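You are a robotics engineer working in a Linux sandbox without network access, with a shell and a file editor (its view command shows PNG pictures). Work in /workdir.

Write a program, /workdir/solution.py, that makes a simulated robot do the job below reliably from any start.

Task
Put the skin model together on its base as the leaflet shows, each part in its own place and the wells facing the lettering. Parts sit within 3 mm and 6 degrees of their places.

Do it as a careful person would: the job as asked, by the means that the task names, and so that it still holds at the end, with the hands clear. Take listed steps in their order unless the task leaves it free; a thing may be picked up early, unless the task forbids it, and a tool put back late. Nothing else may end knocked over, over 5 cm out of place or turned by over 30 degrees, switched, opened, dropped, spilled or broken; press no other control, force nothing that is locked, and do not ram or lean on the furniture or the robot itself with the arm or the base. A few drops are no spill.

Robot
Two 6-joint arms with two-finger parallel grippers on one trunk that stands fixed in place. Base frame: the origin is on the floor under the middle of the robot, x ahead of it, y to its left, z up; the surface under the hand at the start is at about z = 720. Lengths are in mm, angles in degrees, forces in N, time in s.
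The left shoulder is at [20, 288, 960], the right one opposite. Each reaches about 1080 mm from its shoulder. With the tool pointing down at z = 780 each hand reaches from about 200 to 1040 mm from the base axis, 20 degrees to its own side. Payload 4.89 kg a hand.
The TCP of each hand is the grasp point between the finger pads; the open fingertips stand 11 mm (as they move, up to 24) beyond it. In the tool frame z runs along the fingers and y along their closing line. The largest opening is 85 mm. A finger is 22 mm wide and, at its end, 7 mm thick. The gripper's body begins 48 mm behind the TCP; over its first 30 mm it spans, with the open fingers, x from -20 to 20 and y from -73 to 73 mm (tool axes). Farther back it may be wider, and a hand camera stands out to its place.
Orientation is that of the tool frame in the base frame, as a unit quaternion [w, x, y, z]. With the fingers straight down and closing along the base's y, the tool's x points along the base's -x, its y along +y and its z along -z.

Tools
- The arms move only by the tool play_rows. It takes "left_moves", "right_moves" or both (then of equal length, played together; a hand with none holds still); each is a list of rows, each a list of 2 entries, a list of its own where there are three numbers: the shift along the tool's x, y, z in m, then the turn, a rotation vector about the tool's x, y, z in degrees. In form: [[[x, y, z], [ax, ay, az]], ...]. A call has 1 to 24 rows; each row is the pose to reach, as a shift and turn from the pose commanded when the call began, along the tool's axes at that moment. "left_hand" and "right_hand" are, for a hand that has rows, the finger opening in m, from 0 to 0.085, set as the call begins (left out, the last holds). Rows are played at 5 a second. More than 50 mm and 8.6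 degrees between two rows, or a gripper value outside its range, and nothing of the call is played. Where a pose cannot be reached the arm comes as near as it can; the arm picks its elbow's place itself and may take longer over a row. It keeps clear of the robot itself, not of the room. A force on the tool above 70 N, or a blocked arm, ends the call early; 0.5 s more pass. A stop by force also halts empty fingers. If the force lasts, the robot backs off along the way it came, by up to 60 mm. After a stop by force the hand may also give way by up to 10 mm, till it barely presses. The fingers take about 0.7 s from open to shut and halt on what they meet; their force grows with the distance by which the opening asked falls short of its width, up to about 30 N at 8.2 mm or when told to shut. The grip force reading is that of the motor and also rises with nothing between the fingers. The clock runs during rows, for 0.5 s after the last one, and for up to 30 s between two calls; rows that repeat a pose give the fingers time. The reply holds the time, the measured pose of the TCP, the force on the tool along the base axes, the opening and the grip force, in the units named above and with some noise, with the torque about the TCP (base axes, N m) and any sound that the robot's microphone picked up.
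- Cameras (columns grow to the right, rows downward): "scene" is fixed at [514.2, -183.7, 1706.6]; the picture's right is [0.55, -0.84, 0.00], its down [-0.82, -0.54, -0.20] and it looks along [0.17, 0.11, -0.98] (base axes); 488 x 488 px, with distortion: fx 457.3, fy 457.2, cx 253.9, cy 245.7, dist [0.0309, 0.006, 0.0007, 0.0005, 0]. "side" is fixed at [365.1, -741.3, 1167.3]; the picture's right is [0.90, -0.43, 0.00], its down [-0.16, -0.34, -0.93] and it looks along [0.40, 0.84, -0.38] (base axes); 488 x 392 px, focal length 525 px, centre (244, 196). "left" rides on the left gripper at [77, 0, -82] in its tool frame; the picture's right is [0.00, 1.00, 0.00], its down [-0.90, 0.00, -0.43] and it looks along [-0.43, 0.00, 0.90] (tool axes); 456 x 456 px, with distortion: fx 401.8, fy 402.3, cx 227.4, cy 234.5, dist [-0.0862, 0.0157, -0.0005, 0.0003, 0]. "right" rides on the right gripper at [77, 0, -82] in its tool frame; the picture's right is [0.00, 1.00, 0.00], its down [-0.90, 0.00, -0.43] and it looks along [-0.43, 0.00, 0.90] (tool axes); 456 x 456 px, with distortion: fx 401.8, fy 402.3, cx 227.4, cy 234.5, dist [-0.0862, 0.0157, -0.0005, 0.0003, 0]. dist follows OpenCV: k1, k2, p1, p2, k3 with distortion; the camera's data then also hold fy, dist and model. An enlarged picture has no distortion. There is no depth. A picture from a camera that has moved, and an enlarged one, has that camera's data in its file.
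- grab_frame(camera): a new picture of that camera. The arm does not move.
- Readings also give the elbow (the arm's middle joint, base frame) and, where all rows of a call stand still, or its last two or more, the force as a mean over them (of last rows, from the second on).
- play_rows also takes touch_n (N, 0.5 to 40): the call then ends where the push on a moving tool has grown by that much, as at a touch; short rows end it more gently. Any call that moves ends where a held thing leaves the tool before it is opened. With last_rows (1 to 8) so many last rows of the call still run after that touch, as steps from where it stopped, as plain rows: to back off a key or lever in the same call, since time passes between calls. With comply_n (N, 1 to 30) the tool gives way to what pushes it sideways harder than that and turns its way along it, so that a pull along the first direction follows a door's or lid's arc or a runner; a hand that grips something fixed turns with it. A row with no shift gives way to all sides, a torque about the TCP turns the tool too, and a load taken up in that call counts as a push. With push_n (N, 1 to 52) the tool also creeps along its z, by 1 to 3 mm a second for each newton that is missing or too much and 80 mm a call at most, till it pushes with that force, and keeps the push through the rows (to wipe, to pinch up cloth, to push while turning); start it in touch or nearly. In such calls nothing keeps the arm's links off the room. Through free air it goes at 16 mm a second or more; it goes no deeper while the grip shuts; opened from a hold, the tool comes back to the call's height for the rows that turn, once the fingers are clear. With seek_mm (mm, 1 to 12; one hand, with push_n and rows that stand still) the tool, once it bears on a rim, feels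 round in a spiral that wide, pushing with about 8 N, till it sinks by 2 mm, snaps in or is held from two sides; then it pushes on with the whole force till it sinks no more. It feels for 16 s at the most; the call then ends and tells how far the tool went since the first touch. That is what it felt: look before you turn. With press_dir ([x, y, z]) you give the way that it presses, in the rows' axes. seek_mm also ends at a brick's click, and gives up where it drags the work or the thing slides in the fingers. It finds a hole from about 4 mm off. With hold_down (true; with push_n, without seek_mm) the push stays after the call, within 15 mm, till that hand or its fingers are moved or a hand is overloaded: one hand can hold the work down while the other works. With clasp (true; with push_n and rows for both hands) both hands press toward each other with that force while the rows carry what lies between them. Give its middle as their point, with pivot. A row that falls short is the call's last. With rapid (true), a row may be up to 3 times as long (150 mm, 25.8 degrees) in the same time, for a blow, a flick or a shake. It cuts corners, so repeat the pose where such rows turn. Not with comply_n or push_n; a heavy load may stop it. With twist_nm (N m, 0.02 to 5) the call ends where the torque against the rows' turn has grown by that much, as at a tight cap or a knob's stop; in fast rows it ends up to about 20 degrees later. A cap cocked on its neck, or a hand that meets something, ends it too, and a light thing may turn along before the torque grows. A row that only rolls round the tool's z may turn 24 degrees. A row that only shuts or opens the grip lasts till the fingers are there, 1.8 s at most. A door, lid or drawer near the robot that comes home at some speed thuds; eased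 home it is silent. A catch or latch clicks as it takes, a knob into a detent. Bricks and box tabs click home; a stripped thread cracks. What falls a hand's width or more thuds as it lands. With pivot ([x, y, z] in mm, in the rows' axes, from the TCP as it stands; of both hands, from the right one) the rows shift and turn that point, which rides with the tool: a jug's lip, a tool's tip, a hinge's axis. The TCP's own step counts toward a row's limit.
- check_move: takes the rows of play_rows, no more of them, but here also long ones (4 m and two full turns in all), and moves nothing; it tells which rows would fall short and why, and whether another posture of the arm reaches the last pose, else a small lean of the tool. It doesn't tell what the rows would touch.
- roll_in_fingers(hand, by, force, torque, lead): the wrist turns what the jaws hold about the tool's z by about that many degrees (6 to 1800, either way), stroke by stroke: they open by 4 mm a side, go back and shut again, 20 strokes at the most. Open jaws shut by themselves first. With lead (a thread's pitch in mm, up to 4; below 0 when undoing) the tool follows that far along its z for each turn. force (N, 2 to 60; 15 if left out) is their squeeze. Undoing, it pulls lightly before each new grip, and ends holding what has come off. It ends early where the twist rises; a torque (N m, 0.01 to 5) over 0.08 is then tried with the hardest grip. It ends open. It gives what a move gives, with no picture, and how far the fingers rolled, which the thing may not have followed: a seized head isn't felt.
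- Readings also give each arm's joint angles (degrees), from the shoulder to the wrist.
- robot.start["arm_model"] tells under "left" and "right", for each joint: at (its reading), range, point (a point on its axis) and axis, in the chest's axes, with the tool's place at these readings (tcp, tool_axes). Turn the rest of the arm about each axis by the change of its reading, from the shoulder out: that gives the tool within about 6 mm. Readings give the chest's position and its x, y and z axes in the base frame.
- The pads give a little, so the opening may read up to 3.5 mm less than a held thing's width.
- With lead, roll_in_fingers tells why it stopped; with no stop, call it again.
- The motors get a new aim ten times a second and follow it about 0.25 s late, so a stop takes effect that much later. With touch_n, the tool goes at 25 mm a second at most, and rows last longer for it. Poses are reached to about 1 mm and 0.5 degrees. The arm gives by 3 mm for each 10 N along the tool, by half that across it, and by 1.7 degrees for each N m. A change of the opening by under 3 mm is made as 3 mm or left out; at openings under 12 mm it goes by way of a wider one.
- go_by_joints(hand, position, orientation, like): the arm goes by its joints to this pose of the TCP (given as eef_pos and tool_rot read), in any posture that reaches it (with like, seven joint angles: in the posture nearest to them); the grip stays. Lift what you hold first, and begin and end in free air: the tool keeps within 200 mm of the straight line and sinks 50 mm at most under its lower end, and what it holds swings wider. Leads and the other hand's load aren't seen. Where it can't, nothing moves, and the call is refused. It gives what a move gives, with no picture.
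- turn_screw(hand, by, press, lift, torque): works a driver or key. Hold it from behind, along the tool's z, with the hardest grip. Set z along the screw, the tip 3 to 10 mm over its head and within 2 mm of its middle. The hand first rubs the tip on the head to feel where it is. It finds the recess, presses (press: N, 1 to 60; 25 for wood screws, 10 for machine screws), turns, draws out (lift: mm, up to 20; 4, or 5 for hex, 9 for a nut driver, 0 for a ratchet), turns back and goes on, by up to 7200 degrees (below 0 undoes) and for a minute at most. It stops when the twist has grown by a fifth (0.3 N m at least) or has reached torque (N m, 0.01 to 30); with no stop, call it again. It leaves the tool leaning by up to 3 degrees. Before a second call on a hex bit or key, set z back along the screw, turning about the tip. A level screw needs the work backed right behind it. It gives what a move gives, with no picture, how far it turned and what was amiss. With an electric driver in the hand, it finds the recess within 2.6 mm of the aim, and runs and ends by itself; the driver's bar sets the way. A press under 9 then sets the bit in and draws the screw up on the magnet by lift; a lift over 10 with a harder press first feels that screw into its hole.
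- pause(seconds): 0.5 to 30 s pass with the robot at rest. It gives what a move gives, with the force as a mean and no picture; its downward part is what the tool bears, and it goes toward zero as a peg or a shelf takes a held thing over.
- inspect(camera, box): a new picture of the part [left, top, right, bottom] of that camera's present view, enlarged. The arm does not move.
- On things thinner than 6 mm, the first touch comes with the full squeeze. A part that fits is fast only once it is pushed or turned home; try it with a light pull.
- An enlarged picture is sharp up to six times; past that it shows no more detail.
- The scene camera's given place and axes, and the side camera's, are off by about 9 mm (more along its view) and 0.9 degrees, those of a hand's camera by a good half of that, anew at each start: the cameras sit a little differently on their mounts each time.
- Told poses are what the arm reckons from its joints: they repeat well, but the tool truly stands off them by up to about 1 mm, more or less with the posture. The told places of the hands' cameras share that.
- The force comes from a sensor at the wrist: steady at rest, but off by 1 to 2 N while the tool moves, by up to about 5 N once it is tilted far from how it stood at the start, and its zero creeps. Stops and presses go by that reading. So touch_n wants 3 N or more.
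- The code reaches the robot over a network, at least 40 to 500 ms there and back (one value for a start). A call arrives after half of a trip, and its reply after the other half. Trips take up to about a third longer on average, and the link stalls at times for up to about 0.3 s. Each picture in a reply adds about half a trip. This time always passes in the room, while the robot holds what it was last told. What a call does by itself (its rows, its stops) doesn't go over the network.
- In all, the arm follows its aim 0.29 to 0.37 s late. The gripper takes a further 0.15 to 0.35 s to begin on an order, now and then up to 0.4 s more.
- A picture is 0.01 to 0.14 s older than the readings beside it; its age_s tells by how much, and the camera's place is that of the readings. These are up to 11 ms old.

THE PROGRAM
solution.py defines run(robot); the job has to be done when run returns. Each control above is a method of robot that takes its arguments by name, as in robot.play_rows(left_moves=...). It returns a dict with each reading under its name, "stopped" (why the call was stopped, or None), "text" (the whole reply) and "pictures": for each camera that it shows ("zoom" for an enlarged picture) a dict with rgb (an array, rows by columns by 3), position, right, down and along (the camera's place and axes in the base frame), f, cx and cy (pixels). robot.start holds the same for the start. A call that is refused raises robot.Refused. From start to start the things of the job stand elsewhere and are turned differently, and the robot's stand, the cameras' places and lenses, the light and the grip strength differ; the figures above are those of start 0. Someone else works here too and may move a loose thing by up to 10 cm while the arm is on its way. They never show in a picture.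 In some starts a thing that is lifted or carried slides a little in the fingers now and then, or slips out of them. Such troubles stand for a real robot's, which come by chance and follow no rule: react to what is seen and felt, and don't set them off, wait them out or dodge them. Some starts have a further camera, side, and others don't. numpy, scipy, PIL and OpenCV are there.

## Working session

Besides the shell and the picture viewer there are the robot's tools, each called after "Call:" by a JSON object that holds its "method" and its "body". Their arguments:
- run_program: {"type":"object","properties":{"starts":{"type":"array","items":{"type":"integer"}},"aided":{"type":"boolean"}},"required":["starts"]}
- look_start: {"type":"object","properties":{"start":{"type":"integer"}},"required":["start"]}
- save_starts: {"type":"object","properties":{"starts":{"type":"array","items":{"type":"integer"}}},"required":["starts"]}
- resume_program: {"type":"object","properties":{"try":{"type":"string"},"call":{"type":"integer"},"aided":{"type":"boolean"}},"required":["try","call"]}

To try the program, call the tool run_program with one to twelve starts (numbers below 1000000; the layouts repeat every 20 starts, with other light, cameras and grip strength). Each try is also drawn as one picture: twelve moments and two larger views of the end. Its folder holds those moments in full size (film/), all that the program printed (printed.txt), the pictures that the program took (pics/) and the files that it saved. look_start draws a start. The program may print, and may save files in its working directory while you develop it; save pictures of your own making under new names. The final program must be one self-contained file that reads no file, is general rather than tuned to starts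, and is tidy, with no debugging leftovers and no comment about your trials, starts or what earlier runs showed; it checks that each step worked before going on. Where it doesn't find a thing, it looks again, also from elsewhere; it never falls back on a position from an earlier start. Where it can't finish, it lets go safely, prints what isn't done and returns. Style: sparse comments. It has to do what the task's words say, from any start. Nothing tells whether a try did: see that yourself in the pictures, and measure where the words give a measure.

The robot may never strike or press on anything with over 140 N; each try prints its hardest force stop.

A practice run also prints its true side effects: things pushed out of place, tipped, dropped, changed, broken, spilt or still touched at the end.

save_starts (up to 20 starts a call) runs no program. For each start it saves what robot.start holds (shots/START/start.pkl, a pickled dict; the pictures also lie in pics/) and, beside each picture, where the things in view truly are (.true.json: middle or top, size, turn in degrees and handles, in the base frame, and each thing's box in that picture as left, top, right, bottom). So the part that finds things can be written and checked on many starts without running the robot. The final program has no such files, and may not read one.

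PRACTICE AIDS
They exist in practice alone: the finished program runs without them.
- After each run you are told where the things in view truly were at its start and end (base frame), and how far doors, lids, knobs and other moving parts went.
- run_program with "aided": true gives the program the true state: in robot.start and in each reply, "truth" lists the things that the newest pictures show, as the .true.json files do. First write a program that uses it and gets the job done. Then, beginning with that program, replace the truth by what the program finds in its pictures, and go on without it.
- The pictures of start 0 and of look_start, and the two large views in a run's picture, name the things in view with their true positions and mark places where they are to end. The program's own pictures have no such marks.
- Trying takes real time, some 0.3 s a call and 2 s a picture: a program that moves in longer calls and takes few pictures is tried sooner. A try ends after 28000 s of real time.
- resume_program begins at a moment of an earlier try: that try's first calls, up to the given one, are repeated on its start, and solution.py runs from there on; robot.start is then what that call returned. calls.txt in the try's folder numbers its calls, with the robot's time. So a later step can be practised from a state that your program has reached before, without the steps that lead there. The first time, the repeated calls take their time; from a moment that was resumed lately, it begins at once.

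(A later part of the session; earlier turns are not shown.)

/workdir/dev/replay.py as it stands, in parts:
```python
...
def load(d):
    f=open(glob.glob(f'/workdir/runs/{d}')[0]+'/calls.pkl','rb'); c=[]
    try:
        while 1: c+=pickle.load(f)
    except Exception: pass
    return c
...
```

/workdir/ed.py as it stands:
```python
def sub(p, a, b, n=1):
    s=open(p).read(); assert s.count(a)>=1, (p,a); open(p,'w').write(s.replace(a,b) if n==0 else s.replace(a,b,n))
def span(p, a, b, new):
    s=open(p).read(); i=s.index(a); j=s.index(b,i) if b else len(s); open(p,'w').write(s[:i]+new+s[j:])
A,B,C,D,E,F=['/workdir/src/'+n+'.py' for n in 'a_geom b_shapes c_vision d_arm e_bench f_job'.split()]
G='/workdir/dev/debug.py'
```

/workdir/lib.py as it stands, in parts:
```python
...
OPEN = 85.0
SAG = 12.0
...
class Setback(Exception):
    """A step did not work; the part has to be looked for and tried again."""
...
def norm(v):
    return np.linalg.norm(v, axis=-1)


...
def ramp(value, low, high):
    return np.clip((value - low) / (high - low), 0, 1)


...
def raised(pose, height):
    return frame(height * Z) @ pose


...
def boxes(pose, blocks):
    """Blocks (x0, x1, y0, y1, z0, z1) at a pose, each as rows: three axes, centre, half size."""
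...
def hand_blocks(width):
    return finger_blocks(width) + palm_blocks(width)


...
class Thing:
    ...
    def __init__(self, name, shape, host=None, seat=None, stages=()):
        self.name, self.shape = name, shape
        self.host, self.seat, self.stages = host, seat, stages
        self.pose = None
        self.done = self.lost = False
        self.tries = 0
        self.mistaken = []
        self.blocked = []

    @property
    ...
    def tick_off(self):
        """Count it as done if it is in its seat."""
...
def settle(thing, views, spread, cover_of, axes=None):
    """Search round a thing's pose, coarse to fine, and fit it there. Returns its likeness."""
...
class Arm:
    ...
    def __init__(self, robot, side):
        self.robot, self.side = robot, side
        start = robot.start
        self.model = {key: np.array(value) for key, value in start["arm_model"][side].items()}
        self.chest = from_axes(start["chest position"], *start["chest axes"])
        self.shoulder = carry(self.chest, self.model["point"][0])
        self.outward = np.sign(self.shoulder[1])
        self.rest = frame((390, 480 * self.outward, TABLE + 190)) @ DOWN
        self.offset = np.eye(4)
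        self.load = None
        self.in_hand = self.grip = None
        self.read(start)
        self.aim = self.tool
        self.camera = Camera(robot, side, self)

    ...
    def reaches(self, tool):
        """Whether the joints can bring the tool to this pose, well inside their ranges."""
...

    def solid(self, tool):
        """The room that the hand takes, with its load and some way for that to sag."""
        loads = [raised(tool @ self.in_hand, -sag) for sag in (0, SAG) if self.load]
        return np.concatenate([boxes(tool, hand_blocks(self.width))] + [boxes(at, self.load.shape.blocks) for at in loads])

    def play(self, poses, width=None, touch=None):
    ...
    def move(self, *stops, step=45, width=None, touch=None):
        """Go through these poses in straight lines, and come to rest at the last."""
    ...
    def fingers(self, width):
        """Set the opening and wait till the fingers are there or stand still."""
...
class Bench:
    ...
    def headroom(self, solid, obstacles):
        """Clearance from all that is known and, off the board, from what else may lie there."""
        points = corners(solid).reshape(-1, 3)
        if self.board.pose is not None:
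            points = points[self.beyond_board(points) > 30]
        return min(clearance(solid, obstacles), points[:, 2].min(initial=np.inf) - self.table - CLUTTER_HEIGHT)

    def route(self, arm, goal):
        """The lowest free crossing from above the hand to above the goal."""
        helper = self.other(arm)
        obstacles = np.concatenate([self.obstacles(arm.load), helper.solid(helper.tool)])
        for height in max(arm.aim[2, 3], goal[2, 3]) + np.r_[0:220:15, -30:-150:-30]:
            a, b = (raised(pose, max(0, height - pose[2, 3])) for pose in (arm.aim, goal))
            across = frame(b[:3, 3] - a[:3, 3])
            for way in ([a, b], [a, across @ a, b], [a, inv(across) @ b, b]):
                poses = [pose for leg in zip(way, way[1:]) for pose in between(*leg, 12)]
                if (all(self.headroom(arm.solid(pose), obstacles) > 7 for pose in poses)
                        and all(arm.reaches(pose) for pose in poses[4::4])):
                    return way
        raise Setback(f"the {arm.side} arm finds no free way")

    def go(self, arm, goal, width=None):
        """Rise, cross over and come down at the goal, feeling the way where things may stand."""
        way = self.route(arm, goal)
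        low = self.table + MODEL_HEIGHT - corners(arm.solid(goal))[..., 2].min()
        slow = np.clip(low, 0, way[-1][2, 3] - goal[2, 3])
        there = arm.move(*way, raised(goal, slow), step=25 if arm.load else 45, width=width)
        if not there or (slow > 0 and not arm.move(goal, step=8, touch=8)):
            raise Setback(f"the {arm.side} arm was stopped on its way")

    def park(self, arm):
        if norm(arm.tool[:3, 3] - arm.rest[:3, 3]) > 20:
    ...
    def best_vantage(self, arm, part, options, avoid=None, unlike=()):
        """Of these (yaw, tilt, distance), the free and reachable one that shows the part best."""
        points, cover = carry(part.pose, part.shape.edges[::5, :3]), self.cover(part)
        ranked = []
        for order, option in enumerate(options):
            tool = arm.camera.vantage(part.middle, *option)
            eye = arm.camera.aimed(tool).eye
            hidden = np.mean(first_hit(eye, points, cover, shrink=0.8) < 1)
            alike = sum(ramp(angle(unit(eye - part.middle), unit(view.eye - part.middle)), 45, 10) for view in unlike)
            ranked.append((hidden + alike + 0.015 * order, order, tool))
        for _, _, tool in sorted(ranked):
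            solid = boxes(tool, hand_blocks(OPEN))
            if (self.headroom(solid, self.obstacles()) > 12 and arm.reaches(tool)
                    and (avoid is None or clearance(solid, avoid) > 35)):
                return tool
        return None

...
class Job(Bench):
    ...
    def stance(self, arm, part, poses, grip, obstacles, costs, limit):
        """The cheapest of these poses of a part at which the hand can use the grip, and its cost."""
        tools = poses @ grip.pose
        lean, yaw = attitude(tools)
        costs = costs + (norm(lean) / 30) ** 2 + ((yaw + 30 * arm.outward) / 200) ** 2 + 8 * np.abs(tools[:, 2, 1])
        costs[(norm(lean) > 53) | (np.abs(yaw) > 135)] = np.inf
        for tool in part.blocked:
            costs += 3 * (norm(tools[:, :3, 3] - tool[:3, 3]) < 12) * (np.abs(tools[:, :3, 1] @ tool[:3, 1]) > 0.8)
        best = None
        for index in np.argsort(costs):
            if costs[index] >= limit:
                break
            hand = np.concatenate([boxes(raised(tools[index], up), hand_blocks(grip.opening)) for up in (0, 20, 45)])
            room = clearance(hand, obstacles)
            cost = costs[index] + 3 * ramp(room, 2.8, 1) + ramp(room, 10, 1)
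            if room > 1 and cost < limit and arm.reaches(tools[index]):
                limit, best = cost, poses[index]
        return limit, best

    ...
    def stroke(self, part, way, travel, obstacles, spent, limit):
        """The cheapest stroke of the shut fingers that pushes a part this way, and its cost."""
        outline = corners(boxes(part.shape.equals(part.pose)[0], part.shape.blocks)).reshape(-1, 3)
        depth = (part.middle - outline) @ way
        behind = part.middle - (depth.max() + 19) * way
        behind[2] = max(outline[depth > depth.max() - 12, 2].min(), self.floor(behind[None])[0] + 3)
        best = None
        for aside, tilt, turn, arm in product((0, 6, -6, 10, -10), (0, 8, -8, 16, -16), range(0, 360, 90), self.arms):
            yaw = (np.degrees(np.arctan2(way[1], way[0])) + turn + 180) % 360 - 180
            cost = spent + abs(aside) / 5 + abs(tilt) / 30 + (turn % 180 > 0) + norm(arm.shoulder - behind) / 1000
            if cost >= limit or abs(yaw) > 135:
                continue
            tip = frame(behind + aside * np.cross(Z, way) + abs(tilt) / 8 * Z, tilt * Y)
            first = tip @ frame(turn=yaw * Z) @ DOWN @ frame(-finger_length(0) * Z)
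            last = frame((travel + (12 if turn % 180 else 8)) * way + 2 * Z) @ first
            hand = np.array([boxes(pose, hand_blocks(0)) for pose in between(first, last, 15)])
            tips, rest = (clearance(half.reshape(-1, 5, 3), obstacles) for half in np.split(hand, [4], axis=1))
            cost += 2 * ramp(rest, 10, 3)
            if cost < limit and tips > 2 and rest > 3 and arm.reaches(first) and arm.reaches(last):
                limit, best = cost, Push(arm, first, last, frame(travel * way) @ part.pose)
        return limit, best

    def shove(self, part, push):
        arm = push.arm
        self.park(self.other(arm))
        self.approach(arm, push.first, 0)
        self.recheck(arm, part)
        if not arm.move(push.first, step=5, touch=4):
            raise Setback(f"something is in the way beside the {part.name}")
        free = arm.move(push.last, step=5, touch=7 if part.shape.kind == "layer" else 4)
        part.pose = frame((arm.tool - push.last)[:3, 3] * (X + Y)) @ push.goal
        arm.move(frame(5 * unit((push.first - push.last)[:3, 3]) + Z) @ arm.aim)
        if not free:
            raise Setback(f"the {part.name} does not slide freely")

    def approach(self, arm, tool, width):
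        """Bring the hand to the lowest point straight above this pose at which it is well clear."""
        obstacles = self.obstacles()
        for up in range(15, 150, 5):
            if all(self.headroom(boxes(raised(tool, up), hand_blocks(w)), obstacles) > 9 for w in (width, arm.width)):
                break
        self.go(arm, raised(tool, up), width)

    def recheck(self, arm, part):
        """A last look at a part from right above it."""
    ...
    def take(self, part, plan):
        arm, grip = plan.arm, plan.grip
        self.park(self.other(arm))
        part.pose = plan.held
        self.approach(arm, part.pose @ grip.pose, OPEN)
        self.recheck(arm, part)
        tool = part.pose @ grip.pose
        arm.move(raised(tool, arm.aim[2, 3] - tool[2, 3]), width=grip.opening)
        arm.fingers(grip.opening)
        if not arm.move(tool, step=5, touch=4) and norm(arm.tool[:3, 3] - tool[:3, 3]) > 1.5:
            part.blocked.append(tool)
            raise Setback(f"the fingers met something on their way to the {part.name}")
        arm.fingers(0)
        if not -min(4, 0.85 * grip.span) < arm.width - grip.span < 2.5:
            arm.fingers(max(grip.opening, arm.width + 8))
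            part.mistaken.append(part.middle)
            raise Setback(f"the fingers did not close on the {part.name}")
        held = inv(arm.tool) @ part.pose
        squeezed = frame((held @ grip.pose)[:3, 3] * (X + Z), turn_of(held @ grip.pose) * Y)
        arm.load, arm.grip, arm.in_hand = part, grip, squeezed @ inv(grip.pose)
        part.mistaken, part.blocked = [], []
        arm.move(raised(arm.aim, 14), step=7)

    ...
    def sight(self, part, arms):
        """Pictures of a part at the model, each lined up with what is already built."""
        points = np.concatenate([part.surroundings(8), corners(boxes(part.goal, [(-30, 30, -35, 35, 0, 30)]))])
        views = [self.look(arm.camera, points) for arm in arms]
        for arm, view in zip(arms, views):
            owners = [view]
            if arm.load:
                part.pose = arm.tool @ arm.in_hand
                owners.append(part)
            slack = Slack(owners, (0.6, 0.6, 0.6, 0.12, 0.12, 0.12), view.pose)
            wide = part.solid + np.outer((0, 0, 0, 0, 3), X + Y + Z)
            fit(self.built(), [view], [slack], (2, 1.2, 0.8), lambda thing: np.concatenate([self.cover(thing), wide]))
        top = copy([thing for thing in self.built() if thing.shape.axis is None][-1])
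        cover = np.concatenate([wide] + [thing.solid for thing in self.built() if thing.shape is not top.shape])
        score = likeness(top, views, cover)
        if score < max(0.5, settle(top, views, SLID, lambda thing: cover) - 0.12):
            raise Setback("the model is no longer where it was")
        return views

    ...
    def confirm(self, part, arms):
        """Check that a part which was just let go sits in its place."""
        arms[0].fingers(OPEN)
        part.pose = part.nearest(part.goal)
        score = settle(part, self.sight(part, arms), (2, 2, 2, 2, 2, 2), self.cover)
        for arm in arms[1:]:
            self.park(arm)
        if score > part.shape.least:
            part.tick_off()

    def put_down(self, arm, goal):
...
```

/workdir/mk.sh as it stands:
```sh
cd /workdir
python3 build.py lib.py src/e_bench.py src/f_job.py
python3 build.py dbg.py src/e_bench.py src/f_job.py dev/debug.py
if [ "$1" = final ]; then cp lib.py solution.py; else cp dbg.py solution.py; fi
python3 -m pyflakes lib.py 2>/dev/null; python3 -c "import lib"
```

View /workdir/v/a.png

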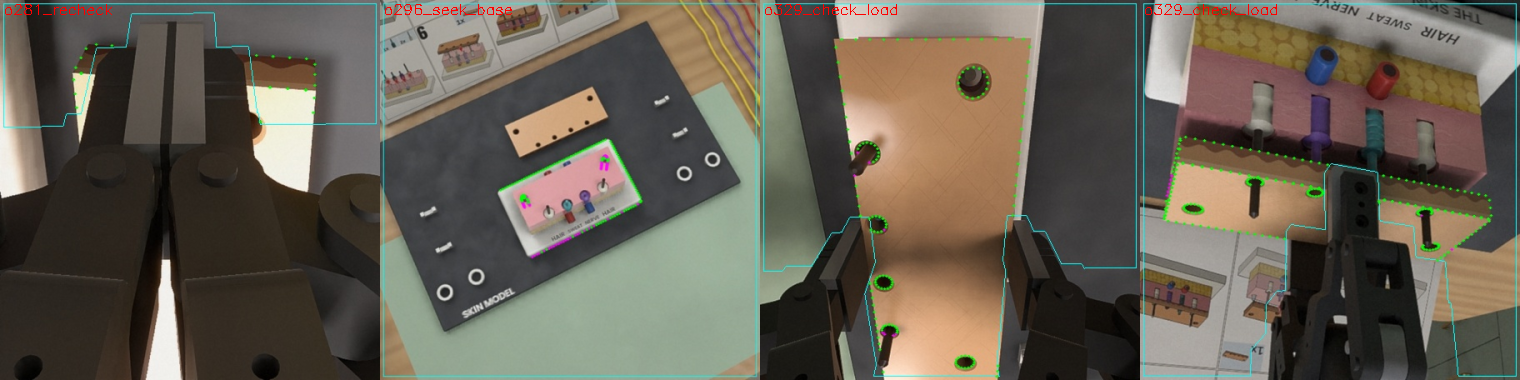

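```bash
cd /workdir && cat > /tmp/e1.py <<'E'
from ed import *
sub(B,"        self.mistaken = []\n        self.blocked = []\n","        self.mistaken = []\n")
sub(D,"        self.in_hand = self.grip = None\n","        self.in_hand = self.grip = None\n        self.snags = []\n")
sub(D,'''    def solid(self, tool):''','''    def snagged(self, tools):
        """How often the hand has lately failed to get to poses like these."""
        return sum((norm((tools - snag)[..., :2, 3]) < 12) * (np.abs(tools[..., :3, 1] @ snag[:3, 1]) > 0.8)
                   for snag in self.snags)

    def solid(self, tool):''')
sub(D,'''        loads = [raised(tool @ self.in_hand, -sag) for sag in (0, SAG) if self.load]
        return np.concatenate([boxes(tool, hand_blocks(self.width))] + [boxes(at, self.load.shape.blocks) for at in loads])
''','''        loads = [boxes(raised(tool @ self.in_hand, -sag), self.load.shape.blocks) for sag in (0, SAG) if self.load]
        return np.concatenate([boxes(tool, hand_blocks(self.width)), *loads])
''')
sub(E,'''                if (all(self.headroom(arm.solid(pose), obstacles) > 7 for pose in poses)
                        and all(arm.reaches(pose) for pose in poses[4::4])):''','''                if (all(self.headroom(arm.solid(pose), obstacles) > 7 for pose in poses)
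                        and all(arm.reaches(pose) for pose in poses[4::4] + way[np.allclose(a, arm.aim):])):''')
sub(E,'''        way = self.route(arm, goal)
''','''        arm.snags.append(goal)
        way = self.route(arm, goal)
''')
sub(E,'''            raise Setback(f"the {arm.side} arm was stopped on its way")
''','''            raise Setback(f"the {arm.side} arm was stopped on its way")
        arm.snags.pop()
''')
sub(E,"ranked.append((hidden + alike + 0.015 * order, order, tool))","ranked.append((hidden + alike + arm.snagged(tool) + 0.015 * order, order, tool))")
sub(F,'''        for tool in part.blocked:
            costs += 3 * (norm(tools[:, :3, 3] - tool[:3, 3]) < 12) * (np.abs(tools[:, :3, 1] @ tool[:3, 1]) > 0.8)
''','''        costs += 3 * arm.snagged(tools)
''')
sub(F,'''            if room > 1 and cost < limit and arm.reaches(tools[index]):
''','''            if room > 1 and cost < limit and all(arm.reaches(raised(tools[index], up)) for up in (0, 110)):
''')
sub(F,'''            cost += 2 * ramp(rest, 10, 3)
            if cost < limit and tips > 2 and rest > 3 and arm.reaches(first) and arm.reaches(last):''','''            cost += 2 * ramp(rest, 10, 3) + arm.snagged(first)
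            if cost < limit and tips > 2 and rest > 3 and all(arm.reaches(raised(end, 110)) for end in (first, last)):''')
sub(F,'''        self.recheck(arm, part)
        if not arm.move(push.first, step=5, touch=4):
''','''        self.recheck(arm, part)
        arm.fingers(0)
        if not arm.move(push.first, step=5, touch=4):
            arm.snags.append(push.first)
''')
sub(F,'''        """Bring the hand to the lowest point straight above this pose at which it is well clear."""
        obstacles = self.obstacles()
        for up in range(15, 150, 5):
            if all(self.headroom(boxes(raised(tool, up), hand_blocks(w)), obstacles) > 9 for w in (width, arm.width)):
                break
        self.go(arm, raised(tool, up), width)''','''        """Bring the open hand to the lowest point above this pose at which it is well clear, also at that width."""
        obstacles, hand = self.obstacles(), hand_blocks(OPEN) + hand_blocks(width) + hand_blocks(arm.width)
        for up in range(15, 150, 5):
            if self.headroom(boxes(raised(tool, up), hand), obstacles) > 9:
                break
        self.go(arm, raised(tool, up), OPEN)''')
sub(F,"            part.blocked.append(tool)\n","            arm.snags.append(tool)\n")
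sub(F,"        part.mistaken, part.blocked = [], []\n","        part.mistaken = []\n")
sub(F,'''        if score > part.shape.least:
            part.tick_off()
''','''        if score > part.shape.least and part.tick_off():
            for arm in self.arms:
                arm.snags = []
''')
sub(F,"max(0.5, settle(top","max(0.4, settle(top")
E
PYTHONPATH=. python3 /tmp/e1.py && sh mk.sh && cat dev/t_plan.py | head -50 && cd dev && timeout 570 python3 t_plan.py 2>&1 | tail -30
```

```text
from util import *
import dbg
from dbg import *
from dbg import _N,_pl
dbg._D.out=open('/dev/null','w')
only=[int(a) for a in sys.argv[1:]]
for s,log in logs(only):
    class R: start=log['start']
    J=Job(R); T=truth(log); by=np.mean([t['centre'][1] for t in T if t['name'].startswith('model')])
    J.base.pose=frame((705,by,728)); J.board.pose=frame((765,by,720))
    hairs=sorted([t for t in T if t['name']=='hair follicle'],key=lambda t:t['centre'][1])
    for p in J.parts:
        t=[t for t in T if t['name']==_N[p.name]][0] if 'hair' not in p.name else hairs['left' in p.name]
        p.pose=frame(t['centre'],(t['yaw']+(90 if p.shape.kind=='layer' else 0))*Z)@frame(turn=t['tilt']*X)@frame(-p.shape.middle)
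    print('==',s)
    for p in J.parts:
        t0=time.time(); r=J.plan_to_seat(p,p.pose)
        if only or not r or r.cost>2.2: print('  ',p.name,_pl(r),'%.1fs'%(time.time()-t0))
        if not r and p.shape.kind=='peg': print('     spot',_pl(J.plan_to_spot(p,p.pose)),'%.1fs'%(time.time()-t0))
        elif not r:
            r=J.plan_to_shove(p,J.plan_to_seat); print('     shove',r and (r.arm.side, r.first[:3, 3], r.last[:3, 3], attitude(r.first)),'%.1fs'%(time.time()-t0))
        p.pose=p.goal; p.done=True
== 15
   epidermis none 0.4s
     shove ('left', array([804.3, 135. , 755.7]), array([804.3,  22. , 757.7]), (array([-0.,  8.,  0.]), np.float64(-89.99999999999999))) 3.0s
== 16
   epidermis none 0.4s
     shove ('left', array([804.3, 185. , 755.7]), array([804.3,  72. , 757.7]), (array([-0.,  8.,  0.]), np.float64(-89.99999999999999))) 2.8s
== 17
   epidermis none 0.4s
     shove ('right', array([ 804.3, -155. ,  755.7]), array([804.3, -42. , 757.7]), (array([ 0.,  8., -0.]), np.float64(89.99999999999999))) 2.8s
== 18
   epidermis none 0.4s
     shove ('left', array([804.3, 135. , 755.7]), array([804.3,  22. , 757.7]), (array([-0.,  8.,  0.]), np.float64(-89.99999999999999))) 2.9s
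== 19
   epidermis none 0.4s
     shove ('left', array([804.3, 135. , 755.7]), array([804.3,  22. , 757.7]), (array([-0.,  8.,  0.]), np.float64(-89.99999999999999))) 2.9s
== 24
   epidermis none 0.4s
     shove ('left', array([804.3, 135. , 755.7]), array([804.3,  22. , 757.7]), (array([-0.,  8.,  0.]), np.float64(-89.99999999999999))) 3.1s
== 29
   sweat gland none 0.2s
     spot 8.2 right grip [  0.  -20.1  46. ] open 15.3 pick [40.  0.] 90 place [-25.   43.3] 30 at [485. -70. 720.] 0.4s
   epidermis none 0.4s
     shove ('left', array([804.3, 185. , 755.7]), array([804.3,  72. , 757.7]), (array([-0.,  8.,  0.]), np.float64(-89.99999999999999))) 2.8s
== 34
== 47
   epidermis none 0.4s
     shove ('left', array([804.3, 135. , 755.7]), array([804.3,  22. , 757.7]), (array([-0.,  8.,  0.]), np.float64(-89.99999999999999))) 3.0s
== 59
   epidermis none 0.4s
     shove ('left', array([804.3, 135. , 755.7]), array([804.3,  22. , 757.7]), (array([-0.,  8.,  0.]), np.float64(-89.99999999999999))) 3.0s
```

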